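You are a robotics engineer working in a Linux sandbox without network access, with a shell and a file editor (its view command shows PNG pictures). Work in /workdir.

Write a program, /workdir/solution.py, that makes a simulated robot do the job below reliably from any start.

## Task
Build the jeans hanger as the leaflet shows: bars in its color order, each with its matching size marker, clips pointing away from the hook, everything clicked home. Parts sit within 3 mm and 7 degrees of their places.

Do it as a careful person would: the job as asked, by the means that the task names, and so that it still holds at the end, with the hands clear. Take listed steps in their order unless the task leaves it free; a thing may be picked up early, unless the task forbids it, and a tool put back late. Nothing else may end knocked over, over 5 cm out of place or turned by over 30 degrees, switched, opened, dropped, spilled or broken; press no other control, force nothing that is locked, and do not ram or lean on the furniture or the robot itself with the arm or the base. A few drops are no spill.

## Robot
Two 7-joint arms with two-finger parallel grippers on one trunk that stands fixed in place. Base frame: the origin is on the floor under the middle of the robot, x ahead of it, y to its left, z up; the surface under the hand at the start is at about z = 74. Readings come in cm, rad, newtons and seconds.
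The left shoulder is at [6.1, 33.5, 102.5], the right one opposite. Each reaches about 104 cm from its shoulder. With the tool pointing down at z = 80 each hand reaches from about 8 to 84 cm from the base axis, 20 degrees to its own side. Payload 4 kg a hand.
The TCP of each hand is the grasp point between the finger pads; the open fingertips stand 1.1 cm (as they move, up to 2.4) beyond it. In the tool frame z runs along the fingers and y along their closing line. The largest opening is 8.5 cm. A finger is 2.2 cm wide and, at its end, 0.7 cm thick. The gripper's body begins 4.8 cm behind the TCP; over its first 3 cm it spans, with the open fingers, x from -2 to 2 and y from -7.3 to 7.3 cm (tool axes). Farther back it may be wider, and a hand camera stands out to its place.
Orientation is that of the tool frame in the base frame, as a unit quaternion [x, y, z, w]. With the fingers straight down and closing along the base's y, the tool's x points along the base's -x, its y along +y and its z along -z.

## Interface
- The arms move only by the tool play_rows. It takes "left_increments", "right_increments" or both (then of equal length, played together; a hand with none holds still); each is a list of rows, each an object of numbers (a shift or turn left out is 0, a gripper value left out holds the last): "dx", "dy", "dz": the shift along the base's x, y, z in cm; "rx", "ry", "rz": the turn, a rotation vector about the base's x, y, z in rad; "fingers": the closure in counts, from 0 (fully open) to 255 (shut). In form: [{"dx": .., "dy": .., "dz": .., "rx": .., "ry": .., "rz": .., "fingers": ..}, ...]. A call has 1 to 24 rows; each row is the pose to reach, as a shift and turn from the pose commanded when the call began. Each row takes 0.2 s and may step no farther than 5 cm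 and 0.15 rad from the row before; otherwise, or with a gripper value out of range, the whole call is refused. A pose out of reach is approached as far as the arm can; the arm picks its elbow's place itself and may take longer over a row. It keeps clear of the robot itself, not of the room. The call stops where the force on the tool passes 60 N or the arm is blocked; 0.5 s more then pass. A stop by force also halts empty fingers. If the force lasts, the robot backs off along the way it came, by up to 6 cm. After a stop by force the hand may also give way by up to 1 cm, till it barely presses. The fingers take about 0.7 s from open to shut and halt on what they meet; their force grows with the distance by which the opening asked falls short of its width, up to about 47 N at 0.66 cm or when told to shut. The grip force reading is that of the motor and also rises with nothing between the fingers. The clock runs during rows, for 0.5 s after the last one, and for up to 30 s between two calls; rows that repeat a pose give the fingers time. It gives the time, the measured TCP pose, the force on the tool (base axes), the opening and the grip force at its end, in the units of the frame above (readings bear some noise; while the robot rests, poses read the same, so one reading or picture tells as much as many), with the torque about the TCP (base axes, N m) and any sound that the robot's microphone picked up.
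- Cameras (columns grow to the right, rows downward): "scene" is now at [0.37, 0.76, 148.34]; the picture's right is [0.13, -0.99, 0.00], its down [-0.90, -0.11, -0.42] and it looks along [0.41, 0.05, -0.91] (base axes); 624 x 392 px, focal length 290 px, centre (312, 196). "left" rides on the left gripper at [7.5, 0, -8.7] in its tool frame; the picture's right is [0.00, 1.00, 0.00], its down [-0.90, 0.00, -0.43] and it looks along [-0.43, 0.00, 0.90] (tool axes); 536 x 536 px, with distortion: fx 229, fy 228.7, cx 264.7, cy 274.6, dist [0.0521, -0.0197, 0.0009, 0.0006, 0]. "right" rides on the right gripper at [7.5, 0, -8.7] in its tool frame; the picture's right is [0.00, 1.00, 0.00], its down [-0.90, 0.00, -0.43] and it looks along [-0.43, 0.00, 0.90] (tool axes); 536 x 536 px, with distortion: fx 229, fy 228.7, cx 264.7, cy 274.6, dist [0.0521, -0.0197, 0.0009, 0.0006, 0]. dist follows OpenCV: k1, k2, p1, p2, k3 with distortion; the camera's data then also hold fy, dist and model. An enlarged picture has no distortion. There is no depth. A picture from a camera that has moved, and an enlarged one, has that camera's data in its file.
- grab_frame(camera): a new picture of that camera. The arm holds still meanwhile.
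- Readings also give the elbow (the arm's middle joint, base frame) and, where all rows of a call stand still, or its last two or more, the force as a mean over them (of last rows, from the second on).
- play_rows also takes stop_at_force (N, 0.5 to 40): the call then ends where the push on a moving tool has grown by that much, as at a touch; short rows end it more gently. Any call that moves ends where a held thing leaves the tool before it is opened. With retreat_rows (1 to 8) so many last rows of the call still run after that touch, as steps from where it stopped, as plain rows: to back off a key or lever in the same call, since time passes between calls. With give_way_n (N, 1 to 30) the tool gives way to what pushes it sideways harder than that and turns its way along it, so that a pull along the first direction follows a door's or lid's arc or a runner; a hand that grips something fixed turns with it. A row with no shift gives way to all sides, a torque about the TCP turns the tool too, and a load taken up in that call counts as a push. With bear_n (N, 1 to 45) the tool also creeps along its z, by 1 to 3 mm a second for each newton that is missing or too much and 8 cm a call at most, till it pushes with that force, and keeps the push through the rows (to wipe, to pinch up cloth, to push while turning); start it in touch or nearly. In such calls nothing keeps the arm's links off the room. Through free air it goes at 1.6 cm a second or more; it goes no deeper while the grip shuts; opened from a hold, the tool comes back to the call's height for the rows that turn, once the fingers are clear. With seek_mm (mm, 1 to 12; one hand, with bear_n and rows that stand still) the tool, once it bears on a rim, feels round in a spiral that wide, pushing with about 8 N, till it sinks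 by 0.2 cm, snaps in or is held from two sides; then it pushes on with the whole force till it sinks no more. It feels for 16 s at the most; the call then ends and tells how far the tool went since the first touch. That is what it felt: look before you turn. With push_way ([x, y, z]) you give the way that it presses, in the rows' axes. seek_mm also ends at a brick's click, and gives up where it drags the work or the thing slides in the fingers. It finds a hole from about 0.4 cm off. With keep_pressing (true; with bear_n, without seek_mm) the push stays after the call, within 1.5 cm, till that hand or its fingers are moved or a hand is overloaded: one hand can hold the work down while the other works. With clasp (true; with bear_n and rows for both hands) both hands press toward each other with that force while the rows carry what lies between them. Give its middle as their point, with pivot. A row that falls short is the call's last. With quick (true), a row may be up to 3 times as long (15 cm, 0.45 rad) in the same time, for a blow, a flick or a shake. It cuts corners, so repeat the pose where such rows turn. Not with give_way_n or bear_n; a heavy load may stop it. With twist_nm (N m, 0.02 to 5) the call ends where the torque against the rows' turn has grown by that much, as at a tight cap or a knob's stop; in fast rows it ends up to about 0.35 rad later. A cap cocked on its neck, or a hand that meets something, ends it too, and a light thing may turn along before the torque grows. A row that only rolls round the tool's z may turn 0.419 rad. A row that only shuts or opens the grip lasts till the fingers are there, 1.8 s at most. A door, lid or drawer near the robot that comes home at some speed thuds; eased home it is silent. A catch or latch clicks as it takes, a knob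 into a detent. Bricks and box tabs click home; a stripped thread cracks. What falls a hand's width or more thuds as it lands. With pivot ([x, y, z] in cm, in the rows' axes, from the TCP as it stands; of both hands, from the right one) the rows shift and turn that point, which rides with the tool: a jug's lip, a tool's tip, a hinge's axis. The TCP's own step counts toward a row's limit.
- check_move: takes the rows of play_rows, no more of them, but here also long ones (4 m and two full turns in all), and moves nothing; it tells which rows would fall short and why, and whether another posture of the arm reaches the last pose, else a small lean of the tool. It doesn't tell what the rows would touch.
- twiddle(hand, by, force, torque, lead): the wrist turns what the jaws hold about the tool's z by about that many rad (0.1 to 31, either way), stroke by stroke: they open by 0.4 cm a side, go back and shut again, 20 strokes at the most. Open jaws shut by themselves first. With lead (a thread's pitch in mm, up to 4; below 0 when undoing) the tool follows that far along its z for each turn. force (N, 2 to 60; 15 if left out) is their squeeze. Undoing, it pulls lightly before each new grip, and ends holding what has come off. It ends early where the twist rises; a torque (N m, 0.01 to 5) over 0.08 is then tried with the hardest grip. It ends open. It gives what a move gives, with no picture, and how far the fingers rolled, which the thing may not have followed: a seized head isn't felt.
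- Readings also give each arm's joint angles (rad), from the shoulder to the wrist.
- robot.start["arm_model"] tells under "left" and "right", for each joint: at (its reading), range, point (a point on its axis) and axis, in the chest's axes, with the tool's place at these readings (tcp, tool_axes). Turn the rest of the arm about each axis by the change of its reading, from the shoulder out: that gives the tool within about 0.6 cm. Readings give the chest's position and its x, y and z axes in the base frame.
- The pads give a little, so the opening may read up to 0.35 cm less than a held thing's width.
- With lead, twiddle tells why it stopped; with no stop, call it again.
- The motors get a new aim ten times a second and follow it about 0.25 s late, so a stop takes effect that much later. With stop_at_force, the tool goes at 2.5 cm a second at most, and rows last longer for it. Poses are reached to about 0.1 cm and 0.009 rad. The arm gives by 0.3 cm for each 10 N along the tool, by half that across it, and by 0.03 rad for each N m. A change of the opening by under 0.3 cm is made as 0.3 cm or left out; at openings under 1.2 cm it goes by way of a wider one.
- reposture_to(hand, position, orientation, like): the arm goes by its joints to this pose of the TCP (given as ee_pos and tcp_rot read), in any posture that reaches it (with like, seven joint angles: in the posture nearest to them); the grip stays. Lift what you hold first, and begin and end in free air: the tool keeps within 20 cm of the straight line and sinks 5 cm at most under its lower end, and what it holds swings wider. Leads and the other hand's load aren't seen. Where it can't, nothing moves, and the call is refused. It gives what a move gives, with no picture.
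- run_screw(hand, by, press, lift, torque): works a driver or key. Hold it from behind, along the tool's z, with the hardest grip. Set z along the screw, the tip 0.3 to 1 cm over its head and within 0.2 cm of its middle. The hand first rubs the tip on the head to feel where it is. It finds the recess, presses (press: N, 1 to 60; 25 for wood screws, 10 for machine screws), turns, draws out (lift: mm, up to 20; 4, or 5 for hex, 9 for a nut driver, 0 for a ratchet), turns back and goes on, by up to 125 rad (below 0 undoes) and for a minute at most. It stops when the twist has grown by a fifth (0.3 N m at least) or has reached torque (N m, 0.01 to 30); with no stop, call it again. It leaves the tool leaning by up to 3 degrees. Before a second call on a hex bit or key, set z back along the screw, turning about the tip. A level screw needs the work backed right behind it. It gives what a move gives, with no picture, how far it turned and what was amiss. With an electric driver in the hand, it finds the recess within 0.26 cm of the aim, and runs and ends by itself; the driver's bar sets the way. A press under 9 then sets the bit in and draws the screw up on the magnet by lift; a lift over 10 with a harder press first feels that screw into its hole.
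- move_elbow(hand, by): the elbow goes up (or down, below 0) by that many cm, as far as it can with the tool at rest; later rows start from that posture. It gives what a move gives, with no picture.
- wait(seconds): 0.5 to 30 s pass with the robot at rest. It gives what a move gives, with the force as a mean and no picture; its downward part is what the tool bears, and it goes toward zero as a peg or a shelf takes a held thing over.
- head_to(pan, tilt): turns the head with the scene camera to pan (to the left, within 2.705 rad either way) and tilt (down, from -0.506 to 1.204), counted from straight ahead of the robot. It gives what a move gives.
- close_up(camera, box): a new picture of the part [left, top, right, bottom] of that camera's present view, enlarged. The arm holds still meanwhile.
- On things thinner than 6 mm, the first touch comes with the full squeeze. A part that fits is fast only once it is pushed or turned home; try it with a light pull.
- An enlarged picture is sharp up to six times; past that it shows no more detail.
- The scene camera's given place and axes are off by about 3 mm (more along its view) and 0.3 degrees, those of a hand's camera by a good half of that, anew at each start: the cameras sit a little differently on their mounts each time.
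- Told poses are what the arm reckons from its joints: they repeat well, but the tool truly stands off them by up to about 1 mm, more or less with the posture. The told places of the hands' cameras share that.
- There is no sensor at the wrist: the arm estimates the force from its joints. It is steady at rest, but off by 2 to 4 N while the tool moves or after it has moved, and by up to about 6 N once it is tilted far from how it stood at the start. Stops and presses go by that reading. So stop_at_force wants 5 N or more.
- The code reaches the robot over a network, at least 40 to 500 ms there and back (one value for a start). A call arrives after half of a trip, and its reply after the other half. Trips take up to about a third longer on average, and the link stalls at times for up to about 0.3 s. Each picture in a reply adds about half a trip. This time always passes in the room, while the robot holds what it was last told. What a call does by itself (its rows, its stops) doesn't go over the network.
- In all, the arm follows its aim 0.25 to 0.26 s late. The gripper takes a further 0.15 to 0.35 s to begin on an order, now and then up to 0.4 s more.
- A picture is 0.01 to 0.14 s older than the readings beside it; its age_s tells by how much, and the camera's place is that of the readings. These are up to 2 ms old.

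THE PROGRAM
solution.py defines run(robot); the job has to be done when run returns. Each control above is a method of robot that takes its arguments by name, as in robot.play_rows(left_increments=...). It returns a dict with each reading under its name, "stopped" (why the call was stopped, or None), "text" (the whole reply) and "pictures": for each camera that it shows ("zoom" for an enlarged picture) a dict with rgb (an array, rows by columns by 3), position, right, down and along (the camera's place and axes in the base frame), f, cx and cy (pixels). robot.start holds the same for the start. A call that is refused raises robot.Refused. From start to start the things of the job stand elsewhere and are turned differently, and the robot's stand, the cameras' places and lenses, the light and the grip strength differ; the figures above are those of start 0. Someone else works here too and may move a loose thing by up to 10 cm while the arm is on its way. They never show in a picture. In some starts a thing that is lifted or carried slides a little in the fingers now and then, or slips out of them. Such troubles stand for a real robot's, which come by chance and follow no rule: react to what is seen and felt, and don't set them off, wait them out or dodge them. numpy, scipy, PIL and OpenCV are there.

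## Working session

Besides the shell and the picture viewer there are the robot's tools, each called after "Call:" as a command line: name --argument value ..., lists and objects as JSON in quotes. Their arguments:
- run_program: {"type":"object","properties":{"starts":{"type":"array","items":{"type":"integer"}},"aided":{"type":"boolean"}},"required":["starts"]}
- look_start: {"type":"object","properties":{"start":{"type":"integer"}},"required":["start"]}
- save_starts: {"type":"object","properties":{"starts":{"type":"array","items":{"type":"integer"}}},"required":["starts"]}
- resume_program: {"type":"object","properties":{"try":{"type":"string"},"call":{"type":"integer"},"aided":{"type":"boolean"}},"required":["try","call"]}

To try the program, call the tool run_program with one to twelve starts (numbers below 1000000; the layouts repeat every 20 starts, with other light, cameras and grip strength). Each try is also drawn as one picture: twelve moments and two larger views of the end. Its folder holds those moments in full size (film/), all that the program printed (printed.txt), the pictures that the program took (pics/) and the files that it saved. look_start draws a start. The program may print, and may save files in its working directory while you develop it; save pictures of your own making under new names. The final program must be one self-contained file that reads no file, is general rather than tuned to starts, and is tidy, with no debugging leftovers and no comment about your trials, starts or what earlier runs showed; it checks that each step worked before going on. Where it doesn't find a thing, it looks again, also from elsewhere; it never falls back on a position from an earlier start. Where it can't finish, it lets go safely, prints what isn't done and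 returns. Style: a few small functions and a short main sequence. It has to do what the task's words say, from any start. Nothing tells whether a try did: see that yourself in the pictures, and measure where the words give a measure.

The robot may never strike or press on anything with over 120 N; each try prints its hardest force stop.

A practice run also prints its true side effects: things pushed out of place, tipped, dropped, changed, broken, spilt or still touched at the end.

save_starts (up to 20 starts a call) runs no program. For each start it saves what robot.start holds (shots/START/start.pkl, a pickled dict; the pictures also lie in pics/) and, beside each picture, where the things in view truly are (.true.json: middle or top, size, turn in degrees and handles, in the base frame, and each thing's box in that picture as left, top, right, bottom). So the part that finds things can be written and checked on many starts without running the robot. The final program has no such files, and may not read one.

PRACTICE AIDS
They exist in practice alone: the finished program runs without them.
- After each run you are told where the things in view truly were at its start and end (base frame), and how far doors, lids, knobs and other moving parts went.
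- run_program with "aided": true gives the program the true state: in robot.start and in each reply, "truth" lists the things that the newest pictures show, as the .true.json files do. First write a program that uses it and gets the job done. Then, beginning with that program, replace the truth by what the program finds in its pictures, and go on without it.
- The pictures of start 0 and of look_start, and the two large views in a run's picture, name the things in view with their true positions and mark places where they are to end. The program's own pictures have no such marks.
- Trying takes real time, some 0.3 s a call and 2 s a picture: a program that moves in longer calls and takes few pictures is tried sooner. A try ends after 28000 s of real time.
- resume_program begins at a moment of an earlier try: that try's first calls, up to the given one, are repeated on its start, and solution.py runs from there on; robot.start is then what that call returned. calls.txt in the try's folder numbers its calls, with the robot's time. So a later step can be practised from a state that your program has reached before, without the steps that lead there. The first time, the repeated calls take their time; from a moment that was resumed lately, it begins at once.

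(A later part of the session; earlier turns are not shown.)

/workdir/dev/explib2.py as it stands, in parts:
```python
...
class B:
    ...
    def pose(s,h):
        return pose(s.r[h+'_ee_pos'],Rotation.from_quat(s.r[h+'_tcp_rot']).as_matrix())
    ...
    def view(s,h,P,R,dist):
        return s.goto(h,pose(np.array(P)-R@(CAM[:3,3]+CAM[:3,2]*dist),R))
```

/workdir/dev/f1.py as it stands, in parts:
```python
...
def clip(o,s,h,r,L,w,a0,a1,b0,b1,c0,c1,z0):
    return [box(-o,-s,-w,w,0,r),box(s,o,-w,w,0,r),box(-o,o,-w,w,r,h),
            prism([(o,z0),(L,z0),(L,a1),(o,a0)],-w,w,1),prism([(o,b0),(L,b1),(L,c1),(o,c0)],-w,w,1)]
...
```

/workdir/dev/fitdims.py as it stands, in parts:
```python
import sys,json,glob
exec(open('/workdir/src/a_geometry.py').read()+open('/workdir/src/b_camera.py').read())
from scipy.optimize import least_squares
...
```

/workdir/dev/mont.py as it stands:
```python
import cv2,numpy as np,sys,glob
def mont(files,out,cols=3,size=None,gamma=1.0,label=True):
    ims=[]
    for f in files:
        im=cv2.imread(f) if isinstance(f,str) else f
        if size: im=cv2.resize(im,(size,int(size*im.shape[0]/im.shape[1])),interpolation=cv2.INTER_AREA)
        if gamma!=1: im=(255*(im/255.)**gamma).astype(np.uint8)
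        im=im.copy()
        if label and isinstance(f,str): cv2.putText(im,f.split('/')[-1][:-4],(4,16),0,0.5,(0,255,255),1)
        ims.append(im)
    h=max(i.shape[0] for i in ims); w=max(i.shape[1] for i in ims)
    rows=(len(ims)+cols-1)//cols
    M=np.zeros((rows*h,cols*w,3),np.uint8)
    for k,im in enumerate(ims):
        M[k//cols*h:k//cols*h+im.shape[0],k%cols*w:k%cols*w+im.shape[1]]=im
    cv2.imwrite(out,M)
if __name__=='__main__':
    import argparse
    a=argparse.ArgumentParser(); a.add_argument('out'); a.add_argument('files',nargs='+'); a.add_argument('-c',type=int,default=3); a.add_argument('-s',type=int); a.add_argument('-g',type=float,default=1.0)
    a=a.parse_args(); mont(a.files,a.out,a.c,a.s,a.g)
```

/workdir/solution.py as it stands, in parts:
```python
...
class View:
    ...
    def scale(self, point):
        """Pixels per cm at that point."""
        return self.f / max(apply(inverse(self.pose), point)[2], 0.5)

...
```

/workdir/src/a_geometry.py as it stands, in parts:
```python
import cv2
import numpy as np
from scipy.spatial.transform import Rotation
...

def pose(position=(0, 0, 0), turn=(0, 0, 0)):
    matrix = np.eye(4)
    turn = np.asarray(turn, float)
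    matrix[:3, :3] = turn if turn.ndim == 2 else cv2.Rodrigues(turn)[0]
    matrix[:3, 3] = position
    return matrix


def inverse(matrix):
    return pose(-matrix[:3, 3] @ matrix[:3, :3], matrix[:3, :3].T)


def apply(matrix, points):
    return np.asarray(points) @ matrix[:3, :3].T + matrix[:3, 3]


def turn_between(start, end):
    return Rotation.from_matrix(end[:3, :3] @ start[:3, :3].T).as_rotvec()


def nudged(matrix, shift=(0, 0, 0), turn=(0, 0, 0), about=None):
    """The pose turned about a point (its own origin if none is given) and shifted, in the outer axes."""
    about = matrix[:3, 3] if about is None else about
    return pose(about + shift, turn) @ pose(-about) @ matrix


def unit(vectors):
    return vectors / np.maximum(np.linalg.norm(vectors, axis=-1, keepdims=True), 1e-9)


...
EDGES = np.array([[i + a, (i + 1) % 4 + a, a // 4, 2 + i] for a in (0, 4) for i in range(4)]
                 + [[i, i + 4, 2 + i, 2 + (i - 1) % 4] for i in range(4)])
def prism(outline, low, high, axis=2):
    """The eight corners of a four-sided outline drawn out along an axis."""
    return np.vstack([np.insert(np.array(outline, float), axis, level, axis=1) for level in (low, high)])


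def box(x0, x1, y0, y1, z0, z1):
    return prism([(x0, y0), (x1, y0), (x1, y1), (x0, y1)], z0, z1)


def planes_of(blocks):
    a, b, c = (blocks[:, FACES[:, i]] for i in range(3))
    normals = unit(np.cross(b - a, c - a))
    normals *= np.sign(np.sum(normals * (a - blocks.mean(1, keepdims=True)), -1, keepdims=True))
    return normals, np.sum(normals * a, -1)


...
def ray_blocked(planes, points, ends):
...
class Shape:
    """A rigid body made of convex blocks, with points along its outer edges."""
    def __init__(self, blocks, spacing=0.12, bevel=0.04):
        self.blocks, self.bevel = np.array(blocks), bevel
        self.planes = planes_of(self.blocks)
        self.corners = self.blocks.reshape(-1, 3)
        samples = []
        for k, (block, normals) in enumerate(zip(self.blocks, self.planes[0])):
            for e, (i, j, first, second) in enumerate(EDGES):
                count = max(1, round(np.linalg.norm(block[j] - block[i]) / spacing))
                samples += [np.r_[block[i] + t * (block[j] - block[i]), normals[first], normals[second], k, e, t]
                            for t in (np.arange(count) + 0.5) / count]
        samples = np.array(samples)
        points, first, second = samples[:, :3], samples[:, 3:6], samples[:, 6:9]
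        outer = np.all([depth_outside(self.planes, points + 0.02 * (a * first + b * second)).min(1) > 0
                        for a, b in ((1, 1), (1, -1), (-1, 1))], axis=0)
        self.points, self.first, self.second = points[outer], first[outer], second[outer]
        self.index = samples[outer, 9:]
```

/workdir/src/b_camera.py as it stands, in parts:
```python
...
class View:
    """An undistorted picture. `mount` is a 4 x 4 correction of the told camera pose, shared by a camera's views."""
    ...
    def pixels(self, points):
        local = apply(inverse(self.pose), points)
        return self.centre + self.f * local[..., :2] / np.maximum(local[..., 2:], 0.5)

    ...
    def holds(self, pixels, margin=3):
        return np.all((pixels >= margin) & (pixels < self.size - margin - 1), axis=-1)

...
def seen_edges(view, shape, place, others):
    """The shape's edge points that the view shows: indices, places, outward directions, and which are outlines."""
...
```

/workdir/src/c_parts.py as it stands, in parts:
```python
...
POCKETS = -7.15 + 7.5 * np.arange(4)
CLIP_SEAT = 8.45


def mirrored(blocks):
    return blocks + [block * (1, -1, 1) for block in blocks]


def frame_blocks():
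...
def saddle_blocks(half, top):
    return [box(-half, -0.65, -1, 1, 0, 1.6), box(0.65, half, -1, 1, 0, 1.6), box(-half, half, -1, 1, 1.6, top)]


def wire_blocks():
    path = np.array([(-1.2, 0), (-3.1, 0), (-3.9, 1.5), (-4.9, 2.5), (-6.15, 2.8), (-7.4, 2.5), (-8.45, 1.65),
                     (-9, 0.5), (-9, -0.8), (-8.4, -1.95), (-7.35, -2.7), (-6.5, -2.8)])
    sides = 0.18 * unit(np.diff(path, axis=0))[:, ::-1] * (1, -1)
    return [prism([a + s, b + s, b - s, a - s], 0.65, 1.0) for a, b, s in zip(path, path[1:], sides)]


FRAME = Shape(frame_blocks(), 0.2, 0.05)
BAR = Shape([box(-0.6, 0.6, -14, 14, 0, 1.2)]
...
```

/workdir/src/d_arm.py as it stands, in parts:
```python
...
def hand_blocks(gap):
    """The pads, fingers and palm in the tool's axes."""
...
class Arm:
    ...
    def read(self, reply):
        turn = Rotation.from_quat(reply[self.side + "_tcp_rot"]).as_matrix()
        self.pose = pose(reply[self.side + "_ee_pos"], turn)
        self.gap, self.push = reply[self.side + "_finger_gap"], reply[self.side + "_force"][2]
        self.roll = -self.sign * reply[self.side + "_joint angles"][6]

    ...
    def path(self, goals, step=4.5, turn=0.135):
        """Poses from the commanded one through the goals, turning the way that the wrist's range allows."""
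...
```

```bash
cd /workdir; cat > dev/data.py <<'E'
import glob,pickle,sys,time
sys.path.insert(0,'/workdir/dev')
exec(''.join(open(f).read() for f in sorted(glob.glob('/workdir/src/[a-z]_*.py'))))
from mont import mont
np.set_printoptions(precision=3,suppress=True,linewidth=170)
def load(i):
    S=pickle.load(open(glob.glob(f'/workdir/runs/01[1-3]_start{i}/views.pkl')[0],'rb'))
    for v in S.values():
        if isinstance(v,dict): v['rgb']=cv2.imdecode(v['rgb'],1)
    return S
def mkview(p,mount=None):
    v=View(p,np.eye(4) if mount is None else mount)
    if 'tool' in p: v.screens=apply(p['tool'],hand_blocks(p['gap']))
    return v
def overlay(view,items,gamma=0.7,r=5):
    im=(255*(view.rgb[:,:,::-1]/255.)**gamma).astype(np.uint8).copy()
    for shape,place in items:
        keep,pts,_,_,rim=seen_edges(view,shape,place,())
        for p,q in zip(view.pixels(pts),rim): cv2.circle(im,tuple(np.int32(np.round(p*8))),r,(0,255,0) if q else (0,0,255),-1,cv2.LINE_AA,3)
    return im
def eul(T): return np.r_[T[:3,3],np.degrees(Rotation.from_matrix(T[:3,:3]).as_euler('xyz'))]
E
cat > /tmp/t.py <<'E'
exec(open('/workdir/dev/data.py').read())
ims=[];L=[]
for i in range(20):
    S=load(i)
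    if i in (0,7): ims+=[(255*(S[k]['rgb'][:,:,::-1]/255.)**.6).astype(np.uint8) for k in ('left_fingers0','right_fingers0')]
    L.append(S['leaflet']['rgb'][:,100:524,::-1])
mont(ims,'/tmp/m1.png',2); mont(L,'/tmp/m2.png',5,size=320)
E
python3 /tmp/t.py; grep -l FAILED runs/01[1-3]*/printed.txt
```

```text
(no output)
```

View /tmp/m1.png

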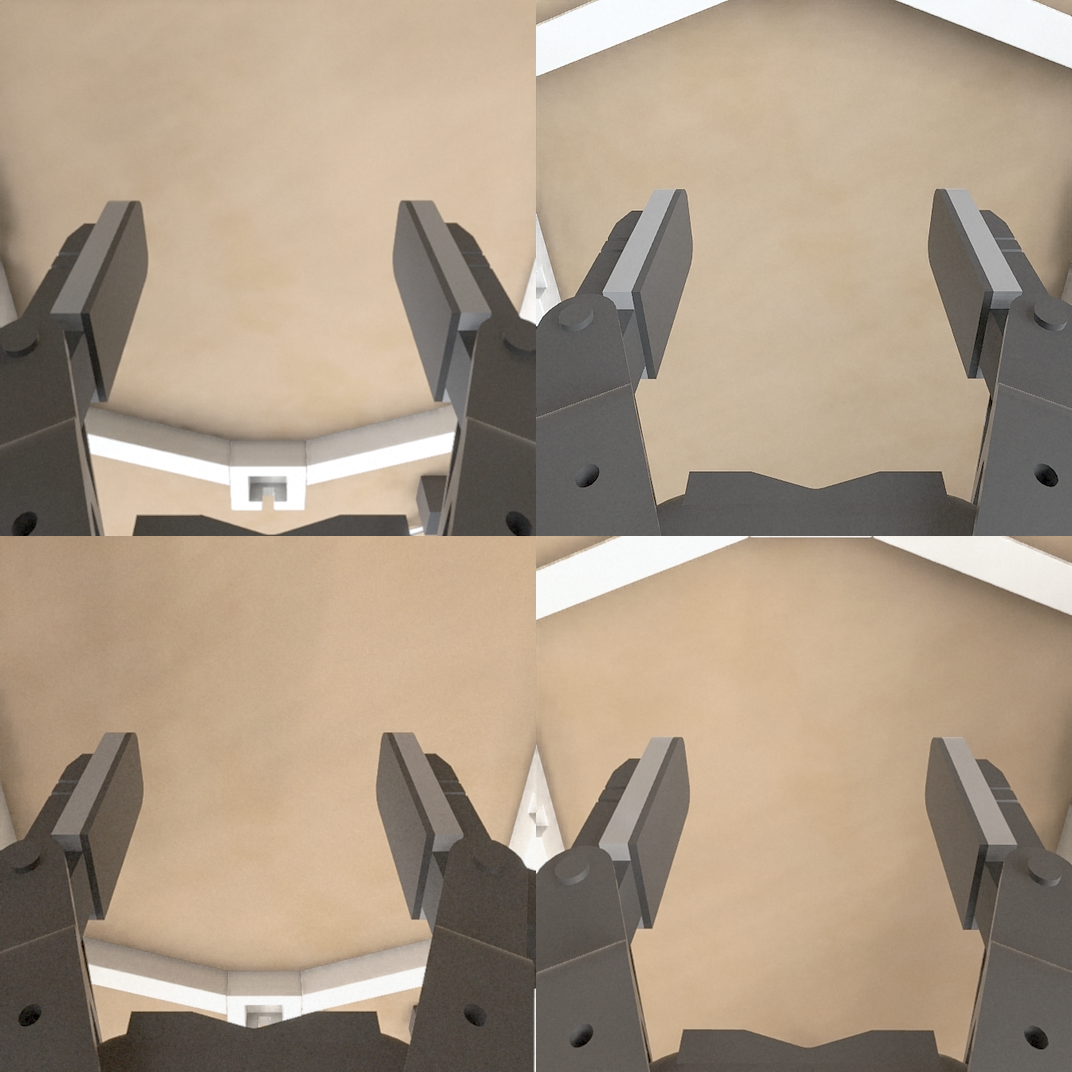

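View /tmp/m2.png

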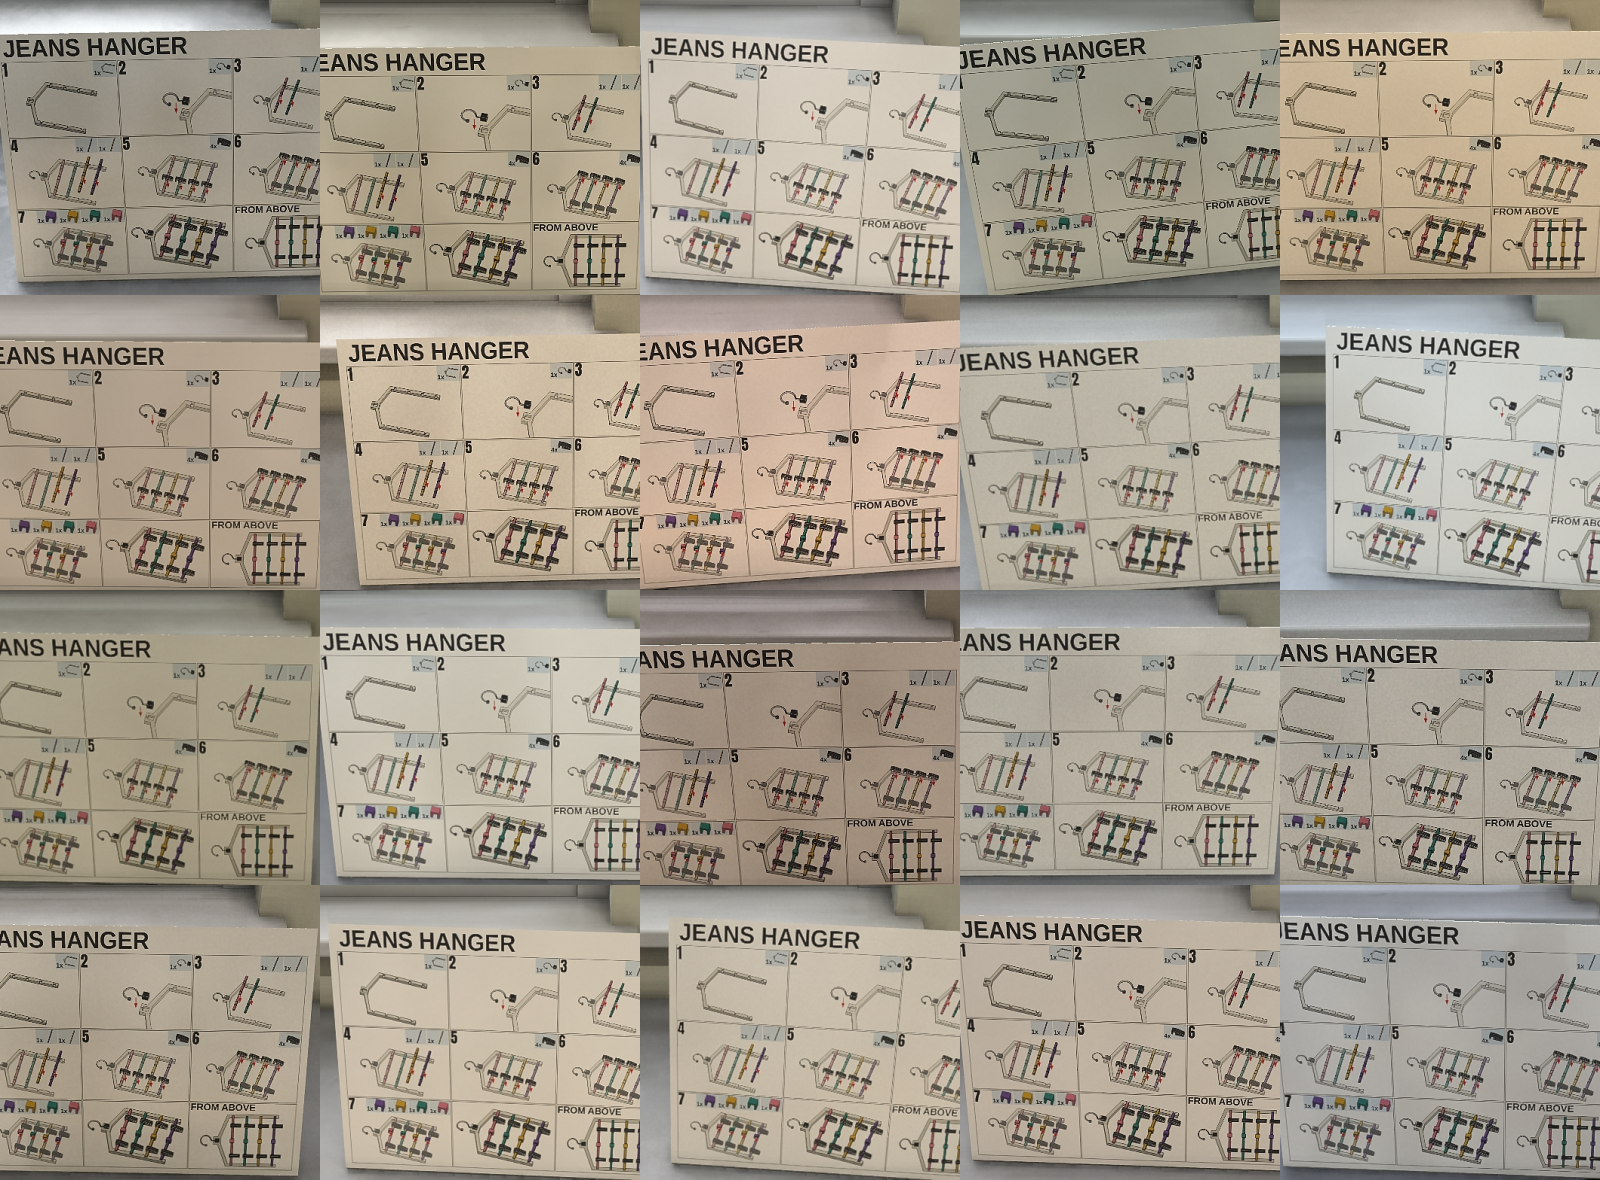

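```bash
cd /workdir; cat > /tmp/t.py <<'E'
exec(open('/workdir/dev/data.py').read())
import collections
R=collections.defaultdict(list)
for i in range(20):
    S=load(i); T=S['truth']; F=np.array(T[0]['centre'])
    for k in S:
        if not k.startswith(('tile','near','left_stereo0')): continue
        v=mkview(S[k]); im=cv2.blur(v.rgb.astype('f4'),(3,3)); V=im.max(2); ref=np.percentile(V,70)
        pts=[(t['name'].split()[0] if 'bar' in t['name'] or 'marker' in t['name'] else t['name'],np.array(t['centre'])+([5,0,0.3] if 'bar' in t['name'] else [0,0,0.2])) for t in T[2:]]
        pts+=[('board',F+[3,-3,-.8]),('board',F+[8,22,-.8]),('table',F+[24,-25,-1.4]),('table',F+[-12,-45,-1.4]),('frame',F+[-13.7,-3,0.8])]
        for n,p in pts:
            px=v.pixels(p)
            if not v.holds(px,5) or (len(v.screens) and ray_blocked(planes_of(v.screens),p[None],v.pose[:3,3])[0]): continue
            c=im[int(px[1]),int(px[0])]+8
            R[n,k[:4]].append([np.log(c[0]/c[1]),np.log(c[2]/c[1]),(c.max()-8)/ref,c.max()-8])
for k in sorted(R):
    a=np.array(R[k]); print(k,len(a),*[np.round(np.percentile(a[:,j],[3,15,50,85,97]),2) for j in range(3)])
E
python3 /tmp/t.py
```

```text
('board', 'left') 38 [0.17 0.17 0.2  0.25 0.27] [-0.37 -0.34 -0.28 -0.25 -0.2 ] [0.87 0.92 0.98 1.03 1.1 ]
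('board', 'tile') 60 [0.14 0.17 0.2  0.25 0.26] [-0.38 -0.34 -0.28 -0.24 -0.19] [0.93 0.96 1.   1.06 1.12]
('frame', 'left') 6 [-0.   -0.    0.04  0.06  0.07] [-0.12 -0.12 -0.06 -0.01 -0.01] [1.35 1.41 1.47 1.52 1.54]
('frame', 'tile') 20 [-0.02 -0.01  0.01  0.04  0.07] [-0.1  -0.08 -0.03  0.    0.01] [1.16 1.3  1.45 1.55 1.56]
('hanger clip', 'near') 133 [-0.02  0.01  0.08  0.22  0.26] [-0.34 -0.26 -0.09 -0.02  0.05] [0.04 0.09 0.35 0.48 1.3 ]
('hanger clip', 'tile') 298 [-0.03 -0.01  0.05  0.13  0.21] [-0.24 -0.14 -0.06 -0.    0.04] [0.06 0.17 0.32 0.43 0.5 ]
('pink', 'left') 17 [0.34 0.38 0.43 0.51 0.54] [0.03 0.05 0.1  0.13 0.13] [0.96 1.16 1.27 1.39 1.5 ]
('pink', 'near') 14 [0.04 0.07 0.39 0.47 0.5 ] [-0.11 -0.03  0.07  0.11  0.14] [0.37 0.4  1.25 1.44 1.51]
('pink', 'tile') 72 [0.18 0.29 0.41 0.48 0.5 ] [-0.22  0.03  0.08  0.13  0.15] [0.68 0.79 1.29 1.46 1.54]
('purple', 'left') 18 [0.05 0.26 0.3  0.31 0.35] [0.15 0.45 0.5  0.54 0.57] [0.69 0.72 0.89 1.09 1.12]
('purple', 'tile') 23 [0.13 0.17 0.2  0.29 0.3 ] [-0.1   0.21  0.42  0.48  0.5 ] [0.46 0.69 1.11 1.24 1.25]
('table', 'near') 5 [-0.03 -0.02  0.02  0.04  0.04] [-0.06 -0.05 -0.03  0.    0.01] [0.89 0.9  0.93 0.99 1.01]
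('table', 'tile') 60 [-0.04 -0.02  0.01  0.06  0.08] [-0.11 -0.08 -0.03  0.02  0.06] [0.5  0.74 0.9  1.   1.05]
('teal', 'left') 18 [-0.85 -0.82 -0.75 -0.67 -0.63] [-0.15 -0.11 -0.06 -0.03 -0.01] [0.54 0.72 0.8  0.95 1.03]
('teal', 'near') 18 [-0.94 -0.86 -0.74 -0.65 -0.13] [-0.14 -0.11 -0.08 -0.04 -0.01] [0.47 0.88 0.97 1.04 1.35]
('teal', 'tile') 47 [-0.82 -0.73 -0.62 -0.35  0.11] [-0.22 -0.13 -0.08 -0.02 -0.01] [0.4  0.56 0.98 1.08 1.41]
('yellow', 'left') 17 [0.1  0.12 0.19 0.23 0.25] [-1.24 -1.16 -1.07 -0.95 -0.8 ] [1.21 1.27 1.31 1.41 1.54]
('yellow', 'tile') 40 [0.   0.03 0.13 0.24 0.3 ] [-1.18 -0.83 -0.67 -0.52 -0.27] [0.76 0.87 1.38 1.47 1.52]
```

```bash
cd /workdir; cat > src/b_camera.py <<'E'


# ---------------------------------------------------------------- pictures, and fitting shapes to them

# Colours as log(red / green) and log(blue / green).
PALETTE = {"board": (0.2, -0.29), "grey": (0.01, -0.04), "pink": (0.42, 0.08), "purple": (0.27, 0.45),
           "teal": (-0.62, -0.07), "yellow": (0.17, -0.78), "blue": (-0.35, 0.3), "red": (1.0, -0.1),
           "orange": (0.65, -0.8), "green": (-0.6, -0.6)}


def ramp(values, low, high):
    return np.clip((values - low) / (high - low), 0, 1)


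def sample(image, pixels, border=cv2.BORDER_REPLICATE):
    pixels = np.float32(pixels)
    return cv2.remap(image, pixels[..., 0], pixels[..., 1], cv2.INTER_LINEAR, borderMode=border)


def filled(size, outlines):
    mask = np.zeros(size, np.uint8)
    for corners in outlines:
        cv2.fillConvexPoly(mask, cv2.convexHull(np.int32(np.round(corners * 8))), 1, shift=3)
    return mask


class View:
    """An undistorted picture. `mount` corrects the told camera pose and is shared by a camera's views."""

    def __init__(self, picture, mount):
        self.rgb, self.mount = np.ascontiguousarray(picture["rgb"]), mount
        axes = np.column_stack([picture[k] for k in ("right", "down", "along")])
        self.told = pose(picture["position"], Rotation.from_matrix(axes).as_matrix())
        self.f, self.centre = picture["f"], np.array([picture["cx"], picture["cy"]]) - 0.5
        self.size = np.array(self.rgb.shape[1::-1])
        self.tone = cv2.GaussianBlur(np.sqrt(self.rgb.astype(np.float32) / 255 + 0.01), (0, 0), 0.8)
        self.screens = np.zeros((0, 8, 3))

    @property
    def pose(self):
        return self.told @ self.mount

    def pixels(self, points):
        local = apply(inverse(self.pose), points)
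        return self.centre + self.f * local[..., :2] / np.maximum(local[..., 2:], 0.5)

    def on_level(self, points, height):
        """Where the lines of sight through these points meet a level plane."""
        eye = self.pose[:3, 3]
        return eye + (points - eye) * (height - eye[2]) / (points - eye)[..., 2:]

    def scale(self, point):
        """Pixels per cm at that point."""
        return self.f / max(apply(inverse(self.pose), point)[2], 0.5)

    def holds(self, pixels, margin=3):
        return np.all((pixels >= margin) & (pixels < self.size - margin - 1), axis=-1)

    def outline(self, blocks):
        return filled(self.size[::-1], self.pixels(blocks))

    @functools.cached_property
    def colours(self):
        """For each colour, how much each pixel looks like it (0 to 1). The hand's own pixels look like none."""
        free = 1 - self.outline(self.screens)
        rgb = cv2.GaussianBlur(self.rgb.astype(np.float32), (0, 0), 0.8) + 8
        hue = np.log(rgb[..., ::2] / rgb[..., 1:2])
        palette = np.float32(list(PALETTE.values()))
        cast = hue[::6, ::6, None][free[::6, ::6] > 0] - palette[:2]
        cast = np.vstack([cast[np.linalg.norm(cast, axis=-1) < 0.16], np.zeros((50, 2))])
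        distance = np.sum((hue[..., None, :] - np.float32(np.median(cast, 0)) - palette) ** 2, -1)
        weights = np.exp((distance.min(-1, keepdims=True) - distance) / 0.03)
        looks = dict(zip(PALETTE, np.moveaxis(weights / weights.sum(-1, keepdims=True), -1, 0)))
        light = rgb.max(2) / np.percentile(rgb.max(2)[free > 0], 70)
        looks = {name: look * ramp(light, 0.15, 0.3) for name, look in looks.items()}
        looks["white"] = looks["grey"] * ramp(light, 0.55, 0.8)
        looks["black"] = ramp(light, 0.68, 0.48) * (1 - np.clip(looks["purple"] + looks["teal"], 0, 1))
        return {name: np.float32(look * free) for name, look in looks.items()}


def seen_edges(view, shape, place, others):
    """The shape's edge points that the view shows: places, directions, outward sides and which are outlines."""
    eye = apply(inverse(place), view.pose[:3, 3])
    sight = unit(eye - shape.points)
    facing = np.array([np.sum(sight * shape.first, 1), np.sum(sight * shape.second, 1)])
    out, along = shape.first + shape.second, np.cross(shape.first, shape.second)
    across = unit(np.cross(along, sight))
    across *= np.sign(np.sum(across * out, 1, keepdims=True) + 1e-9)
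    rim = facing.min(0) < 0.04
    corner = out / (1 + np.sum(shape.first * shape.second, 1, keepdims=True))
    points = apply(place, shape.points + shape.bevel * (np.where(rim[:, None], across, unit(out)) - corner))
    keep = np.flatnonzero((facing.max(0) > 0.04) & view.holds(view.pixels(points)))
    for blocks in (apply(place, shape.blocks), view.screens, *others):
        if len(keep) and len(blocks):
            starts = apply(place, shape.points[keep] + 0.01 * out[keep])
            keep = keep[~ray_blocked(planes_of(blocks), starts, view.pose[:3, 3])]
    return points[keep], along[keep] @ place[:3, :3].T, across[keep] @ place[:3, :3].T, rim[keep]


def find_edges(image, pixels, normals, span):
    """Searches across predicted edges for the image's own: their offsets in pixels and their contrasts.

    In an image of one channel only edges count that fall along the normal."""
    steps = np.arange(-span - 2, span + 3)
    line = pixels[:, None] + steps[:, None] * normals[:, None]
    sideways = normals[:, None, ::-1] * (1.5, -1.5)
    profile = sum(sample(image, line + k * sideways) for k in (-1, 0, 1)) / 3
    fall = profile[:, :-2] - profile[:, 2:]
    slope = np.linalg.norm(fall, axis=2) if image.ndim == 3 else np.maximum(fall, 0) / 3
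    before, here, after = slope[:, :-2], slope[:, 1:-1], slope[:, 2:]
    merit = np.where((here >= before) & (here > after), np.sqrt(here), 0) * np.exp(-(steps[2:-2] / span) ** 2)
    pick = np.arange(len(pixels)), merit.argmax(1)
    bend = np.minimum(before[pick] - 2 * here[pick] + after[pick], -1e-6)
    offset = steps[2:-2][pick[1]] + np.clip(0.5 * (before[pick] - after[pick]) / bend, -0.5, 0.5)
    return offset, np.where(merit[pick] > 0, here[pick], 0)


def edge_terms(view, shape, place, reach, colour, others):
    """Per edge point: how its misfit changes with the pose, the misfit in cm, a weight, and whether it fits.

    With a colour only the outline of that colour is sought."""
    points, along, across, rim = seen_edges(view, shape, place, others)
    if len(points) < 10:
        return np.zeros((1, 6)), np.zeros(1), np.zeros(1), np.zeros(1, bool)
    pixels, scale = view.pixels(points), view.scale(points.mean(0))
    normals = unit(view.pixels(points + 0.01 * along) - pixels)[:, ::-1] * (1, -1)
    slopes = np.stack([np.sum((view.pixels(points + 0.01 * e) - pixels) * normals, 1) for e in (X, Y, Z)], 1)
    outward = np.sign(np.sum(slopes * across, 1, keepdims=True))
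    normals, slopes = normals * outward, slopes * outward * 100 / scale
    span = max(2, round(reach * scale))
    offset, contrast = find_edges(view.colours[colour] if colour else view.tone, pixels, normals, span)
    weight = ramp(contrast, 0.012, 0.07) * np.where(rim, 1, 0 if colour else 0.5)
    weight /= (1 + (offset / ((0.7 if colour else 0.4) * span)) ** 2) * (0.05 ** 2 + (1.5 / scale) ** 2)
    fits = (np.abs(offset) < 0.5 + 0.03 * scale) & (contrast > 0.015)
    return np.hstack([slopes, np.cross(points - apply(place, shape.middle), slopes)]), offset / scale, weight, fits


def fit(views, shape, place, colour=None, slack=(1, 1, 0.5, 0.3, 0.3, 0.3), others=()):
    """Moves a shape onto its edges in the views, first onto the outline of its colour if one is given.

    `slack` is how far the guess may be off (cm, rad). Gives the pose and the share of the edges that fit."""
    guess, stiffness = place, np.array(slack, float) ** -2
    passes = [(reach, colour) for reach in (0.7, 0.5, 0.35, 0.25) if colour]
    for reach, outline in passes + [(reach, None) for reach in (0.2, 0.15, 0.1, 0.08, 0.06)]:
        terms = [edge_terms(view, shape, place, reach, outline, others) for view in views]
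        slopes, offsets, weights, fits = map(np.concatenate, zip(*terms))
        middle = apply(place, shape.middle)
        drift = np.r_[middle - apply(guess, shape.middle), turn_between(guess, place)]
        damping = np.diag([30, 30, 300, 300, 300, 100]) * (reach > 0.4)
        step = np.linalg.solve(np.diag(stiffness) + damping + slopes.T @ (slopes * weights[:, None]),
                               slopes.T @ (weights * offsets) - stiffness * drift)
        place = nudged(place, step[:3], step[3:], middle)
    return place, fits.mean()
E
python3 - <<'E'
import re
s=open('/workdir/src/a_geometry.py').read()
s=s.replace("import cv2\n","import functools\n\nimport cv2\n",1)
s=s.replace("""        self.corners = self.blocks.reshape(-1, 3)
""","""        self.corners = self.blocks.reshape(-1, 3)
        self.middle = (self.corners.min(0) + self.corners.max(0)) / 2
""")
s=s.replace("""        for k, (block, normals) in enumerate(zip(self.blocks, self.planes[0])):
            for e, (i, j, first, second) in enumerate(EDGES):""","""        for block, normals in zip(self.blocks, self.planes[0]):
            for i, j, first, second in EDGES:""")
s=s.replace(", normals[second], k, e, t]",", normals[second]]").replace("        self.index = samples[outer, 9:]\n","")
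open('/workdir/src/a_geometry.py','w').write(s)
s=open('/workdir/dev/data.py').read()
s=s.replace("keep,pts,_,_,rim=seen_edges","pts,_,_,rim=seen_edges")
open('/workdir/dev/data.py','w').write(s)
E
cat > /tmp/t.py <<'E'
exec(open('/workdir/dev/data.py').read())
ims=[]
for i,k in [(7,'tile0'),(3,'tile2'),(14,'tile3'),(12,'tile1')]:
    S=load(i); v=mkview(S[k]); t=time.time(); c=v.colours; print(time.time()-t)
    col={'pink':(180,130,255),'teal':(160,160,0),'yellow':(0,220,255),'purple':(200,50,130),'white':(130,130,130),'black':(0,255,0),'board':(20,50,80)}
    ims+=[v.rgb[:,:,::-1],np.uint8(np.clip(sum(c[n][...,None]*np.array(q) for n,q in col.items()),0,255))]
mont(ims,'/tmp/m1.png',2)
E
python3 /tmp/t.py
```

```text
0.12442684173583984
0.13157415390014648
0.10852408409118652
0.1072072982788086
```

View /tmp/m1.png

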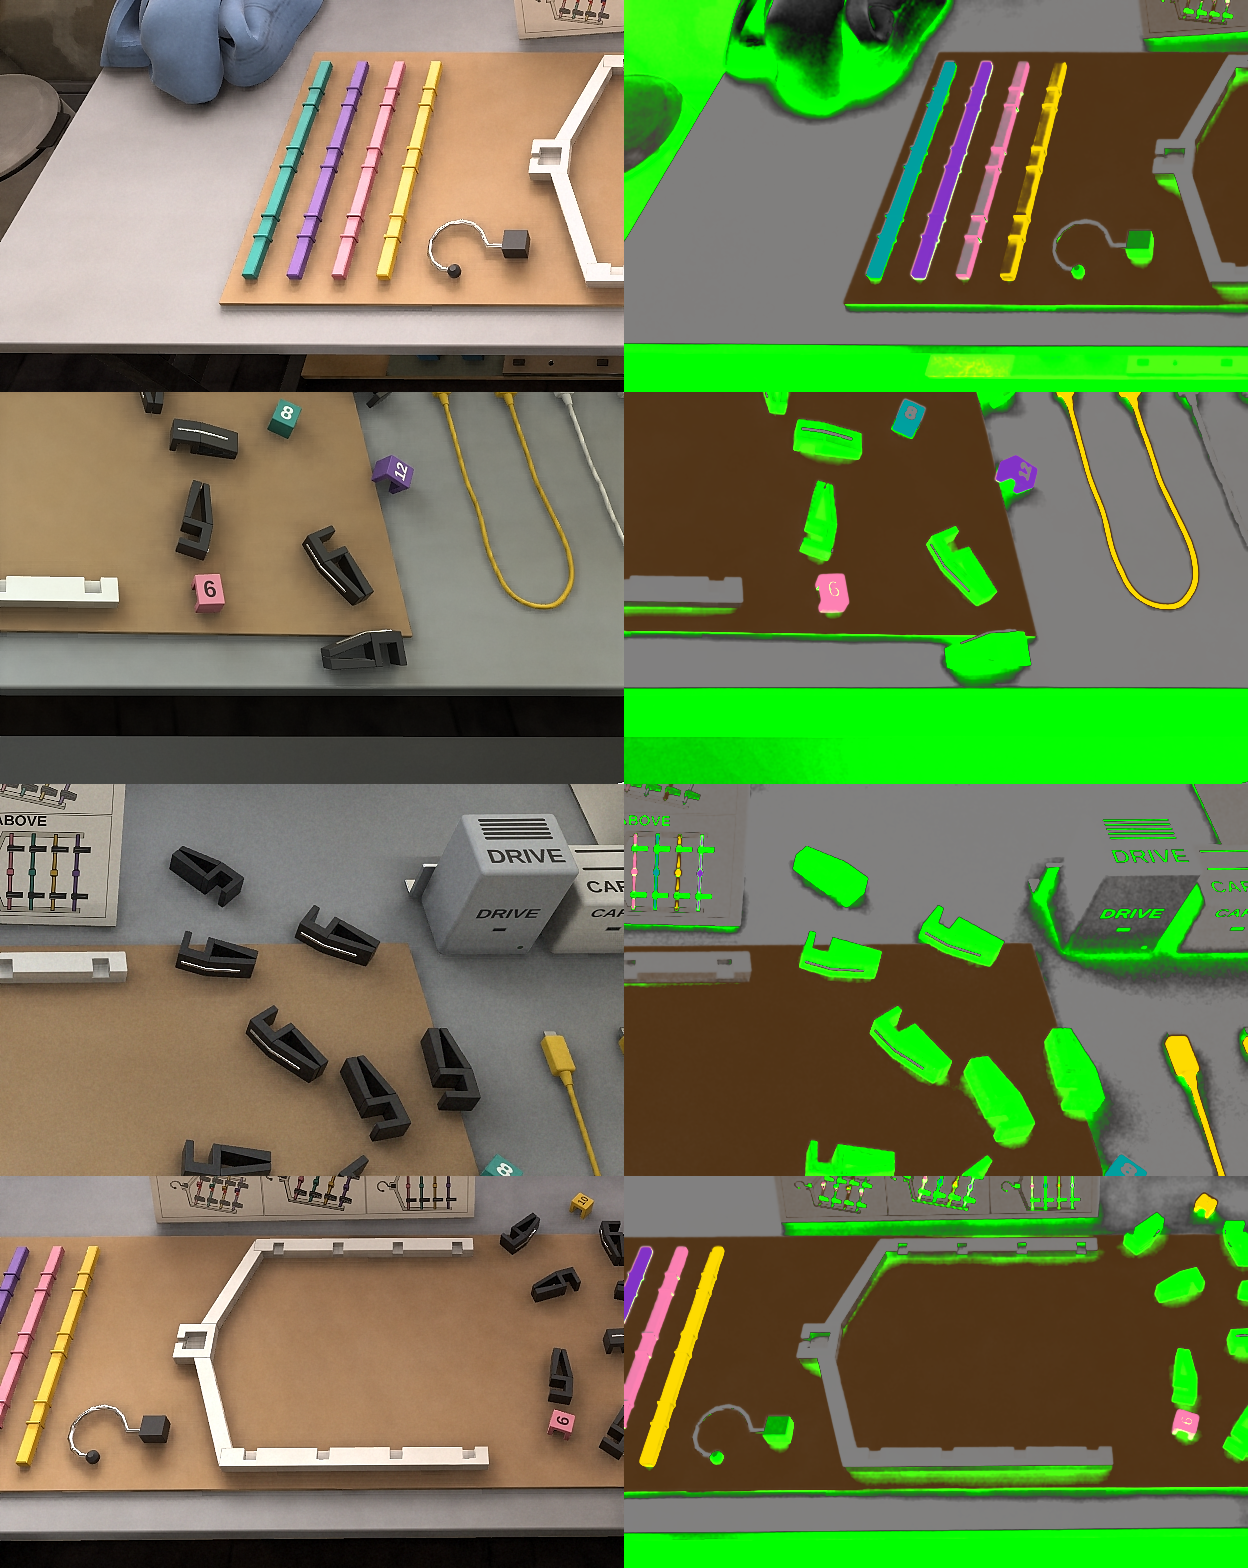

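```bash
cd /workdir; python3 - <<'E'
s=open('/workdir/src/b_camera.py').read()
a=s.index("        free = 1 - self.outline(self.screens)"); b=s.index("def seen_edges")
s=s[:a]+'''        free = 1 - self.outline(self.screens)
        rgb = cv2.GaussianBlur(self.rgb.astype(np.float32), (0, 0), 0.8) + 8
        hue, light = np.log(rgb[..., ::2] / rgb[..., 1:2]), rgb.max(2)
        palette = np.float32(list(PALETTE.values()))
        cast = hue[::6, ::6, None] - palette[:2]
        ground = (np.linalg.norm(cast, axis=-1) < 0.16) & (free & (light > light.mean() / 2))[::6, ::6, None].astype(bool)
        hue -= np.median(np.vstack([cast[ground], np.zeros((50, 2))]), 0)
        light /= np.percentile(np.r_[light[::6, ::6][ground.any(2)], light.mean()], 60)
        distance = np.sum((hue[..., None, :] - palette) ** 2, -1)
        distance[..., 0] += 0.12 * ramp(light, 1.2, 1.4)
        weights = np.exp((distance.min(-1, keepdims=True) - distance) / 0.03)
        hues = dict(zip(PALETTE, np.moveaxis(weights / weights.sum(-1, keepdims=True), -1, 0)))
        looks = {name: look * ramp(light, 0.15, 0.3) for name, look in hues.items()}
        looks["white"] = hues["grey"] * ramp(light, 0.55, 0.8)
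        looks["black"] = ramp(light, 0.85, 0.3) * (1 - (1 - hues["grey"]) * ramp(light, 0.25, 0.45))
        return {name: np.float32(look * free) for name, look in looks.items()}


'''+s[b:]
s=s.replace('"pink": (0.42, 0.08)','"pink": (0.37, 0.08)')
open('/workdir/src/b_camera.py','w').write(s)
s=open('/workdir/src/c_parts.py').read()
a=s.index("FRAME = Shape(")
s=s[:a]+'''class Kind(Shape):
    """A kind of part: its shape, further thin blocks that only take up room, and the ways it can lie."""

    def __init__(self, name, blocks, spacing, bevel, rests=(), twofold=False, thin=()):
        super().__init__(blocks, spacing, bevel)
        self.name, self.twofold = name, twofold
        self.body = np.array([*blocks, *thin])
        self.rests = [pose(turn=np.radians(turn)) for turn in [(0, 0, 0), *rests]]
        self.length = np.ptp(self.corners, axis=0).max()

    def lying(self, attitude, spot, level):
        """The pose in this attitude with the part's middle over the spot and its lowest corner on the level."""
        middle, lowest = apply(attitude, self.middle), apply(attitude, self.corners)[:, 2].min()
        return nudged(attitude, (spot[0] - middle[0], spot[1] - middle[1], level - lowest))


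FRAME = Kind("frame", frame_blocks(), 0.2, 0.05)
HOOK = Kind("hook", [box(-1.2, 1.2, -1.1, 1.1, 0.1, 2.2), box(-6.45, -5.55, -3.25, -2.35, 0.3, 1.2)], 0.1, 0.01,
            thin=wire_blocks())
BAR = Kind("bar", [box(-0.6, 0.6, -14, 14, 0, 1.2)]
           + mirrored([box(-0.76, 0.76, y - 0.14, y + 0.14, 0, 1.4) for y in COLLARS]), 0.15, 0.12, twofold=True)
CLIP = Kind("clip", saddle_blocks(1.2, 2.4) + [prism([(1.2, 0), (4.6, 0), (4.6, 0.77), (1.2, 0.47)], -1, 1, 1),
                                               prism([(1.2, 1.84), (4.6, 0.87), (4.6, 1.39), (1.2, 2.4)], -1, 1, 1)],
            0.12, 0.04, rests=[(90, 0, 0), (-90, 0, 0), (0, 180, 0), (0, 163, 0), (0, -90, 0)])
MARKER = Kind("marker", saddle_blocks(1.15, 2.2), 0.1, 0.04, rests=[(90, 0, 0), (0, 90, 0), (180, 0, 0)], twofold=True)
'''
s=s.replace("CLIP_SEAT = 8.45\n","COLLARS = (1.22, 7.23, 9.67)\nCLIP_SEAT = 8.45\n")
open('/workdir/src/c_parts.py','w').write(s)
E
cat > src/e_find.py <<'E'


# ---------------------------------------------------------------- finding parts in a picture

def level_grid(spot, radius, level, density):
    steps = np.arange(-round(radius * density), round(radius * density) + 1) / density
    return np.stack(np.broadcast_arrays(spot[0] + steps[:, None], spot[1] + steps, level), -1)


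def attitudes(kind, leans=()):
    step = min(0.26, 1.1 / kind.length + 0.02)
    for lean in [(0, 0, 0), *leans]:
        for rest in kind.rests:
            for yaw in np.arange(0, np.pi if kind.twofold and rest[2, 2] ** 2 > 0.5 else 2 * np.pi, step):
                yield pose(turn=lean) @ pose(turn=yaw * Z) @ rest


def outline_matches(view, likeness, kind, spot, radius, level, leans=()):
    """For each attitude, the place near the spot where the part's outline matches best: (score, pose), best first."""
    density, half = np.clip(24 / kind.length + 1.5, 2, 60 / radius + 2), 0.7 * kind.length + 2
    grid = level_grid(spot, radius + half, level + 1, density)
    blurred = cv2.GaussianBlur(likeness, (0, 0), max(0.3, 0.4 * view.scale(np.r_[spot[:2], level]) / density))
    image = sample(blurred, view.pixels(grid), cv2.BORDER_CONSTANT)
    if image.max() < 0.4:
        return []
    size, matches = 2 * round(half * density) + 1, []
    for attitude in attitudes(kind, leans):
        place = kind.lying(attitude, spot, level)
        flat = view.on_level(apply(place, kind.blocks), level + 1)[..., 1::-1] - spot[1::-1]
        inside = filled((3 * size, 3 * size), 3 * (flat * density + size // 2) + 1)
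        ring = cv2.dilate(inside, np.ones((3, 3)), iterations=round(1.1 * density) + 1) - inside
        template = cv2.resize(np.float32(inside / inside.sum() - ring / ring.sum()), (size, size),
                              interpolation=cv2.INTER_AREA) * 9
        _, score, _, (column, row) = cv2.minMaxLoc(cv2.matchTemplate(image, template, cv2.TM_CCORR))
        matches.append((score, kind.lying(attitude, grid[row + size // 2, column + size // 2], level)))
    return sorted(matches, key=lambda match: -match[0])
E
cat > /tmp/t.py <<'E'
exec(open('/workdir/dev/data.py').read())
for i in range(20):
    S=load(i); T=S['truth']; F=np.array(T[0]['centre']); out=[]
    t=time.time()
    v=mkview(S['scene']); m=outline_matches(v,v.colours['white'],FRAME,np.array([48,5.]),25,74.5)
    P=m[0][1]; other=max(s for s,p in m if np.linalg.norm(turn_between(p,P))>0.3)
    v=mkview(S['tile1']); Q,q=fit([v],FRAME,P,'white',slack=(2,2,.5,.005,.005,.1))
    print(i,round(m[0][0],2),round(other,2),eul(P)[[0,1,5]]-[*F[:2],-90],eul(Q)-[*F[:2],74.6,0,0,-90],round(q,2),round(time.time()-t,2))
E
python3 /tmp/t.py
```

```text
0 0.53 0.33 [ 0.619  0.6   -0.439] [ 0.468  0.301  0.09  -1.581 -0.606  0.106] 0.65 0.56
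1 0.57 0.36 [ 0.694  0.656 -0.439] [ 0.593  0.652 -0.32   0.203  0.125 -0.135] 0.95 0.53
2 0.47 0.3 [ 1.113  0.125 -0.439] [ 1.095  0.26   0.081 -1.863 -0.626 -0.514] 0.51 0.53
3 0.53 0.33 [ 0.5    0.363 -0.439] [ 0.061 -0.084  0.101  0.149  0.111 -0.671] 0.9 0.57
4 0.56 0.36 [ 0.6   -0.788 -0.439] [ 0.307 -0.663  0.129  0.239 -0.355 -0.092] 0.94 0.52
5 0.54 0.36 [ 0.675  0.044 -0.439] [ 0.445 -0.079  0.158  0.237  0.089 -0.625] 0.97 0.53
6 0.53 0.32 [ 0.181 -0.313 -0.439] [-0.084 -0.24  -0.21  -0.069 -0.106  0.278] 0.96 0.52
7 0.53 0.32 [ 1.55  -0.332 -0.439] [ 1.385 -0.585  0.374 -1.509 -0.796 -0.72 ] 0.53 0.52
8 0.48 0.32 [ 1.094 -0.174 -0.439] [ 0.999 -0.148 -0.211 -1.977 -0.221 -0.063] 0.54 0.52
9 0.44 0.29 [ 0.162  0.581 -0.439] [-0.24   0.209  0.245  0.023 -0.184  0.225] 0.94 0.52
10 0.52 0.33 [ 0.638  1.075 -0.439] [0.138 0.777 0.297 0.227 0.119 0.237] 0.89 0.51
11 0.48 0.32 [ 0.638  0.163 -0.439] [-0.098  0.024  0.6    0.013 -0.293  0.336] 0.92 0.52
12 0.57 0.38 [ 0.162  0.719 -0.439] [ 0.189  0.586 -0.441 -0.066  0.165  0.422] 0.91 0.53
13 0.52 0.33 [-0.313  0.225 -0.439] [-0.811  0.115  0.088 -0.207  0.119  0.   ] 0.94 0.51
14 0.58 0.36 [ 0.6   -0.769 -0.439] [ 0.318 -0.843 -0.146  0.139 -0.513  0.106] 0.94 0.51
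15 0.55 0.33 [ 0.638 -0.332 -0.439] [ 0.193 -0.349 -0.053  0.016 -0.126 -0.111] 0.95 0.54
16 0.51 0.32 [ 0.2   -0.293 -0.439] [ 0.106 -0.195 -0.441 -0.025  0.05  -0.094] 0.96 0.52
17 0.51 0.32 [ 0.638  0.125 -0.439] [ 0.516  0.198 -0.072 -1.915 -0.462 -0.347] 0.56 0.53
18 0.5 0.33 [ 1.075  0.163 -0.439] [ 0.99   0.273 -0.29  -1.613 -0.165  0.032] 0.56 0.54
19 0.48 0.33 [ 0.6    0.719 -0.439] [-0.267  0.472  0.757  0.1    0.194  0.229] 0.91 0.54
```

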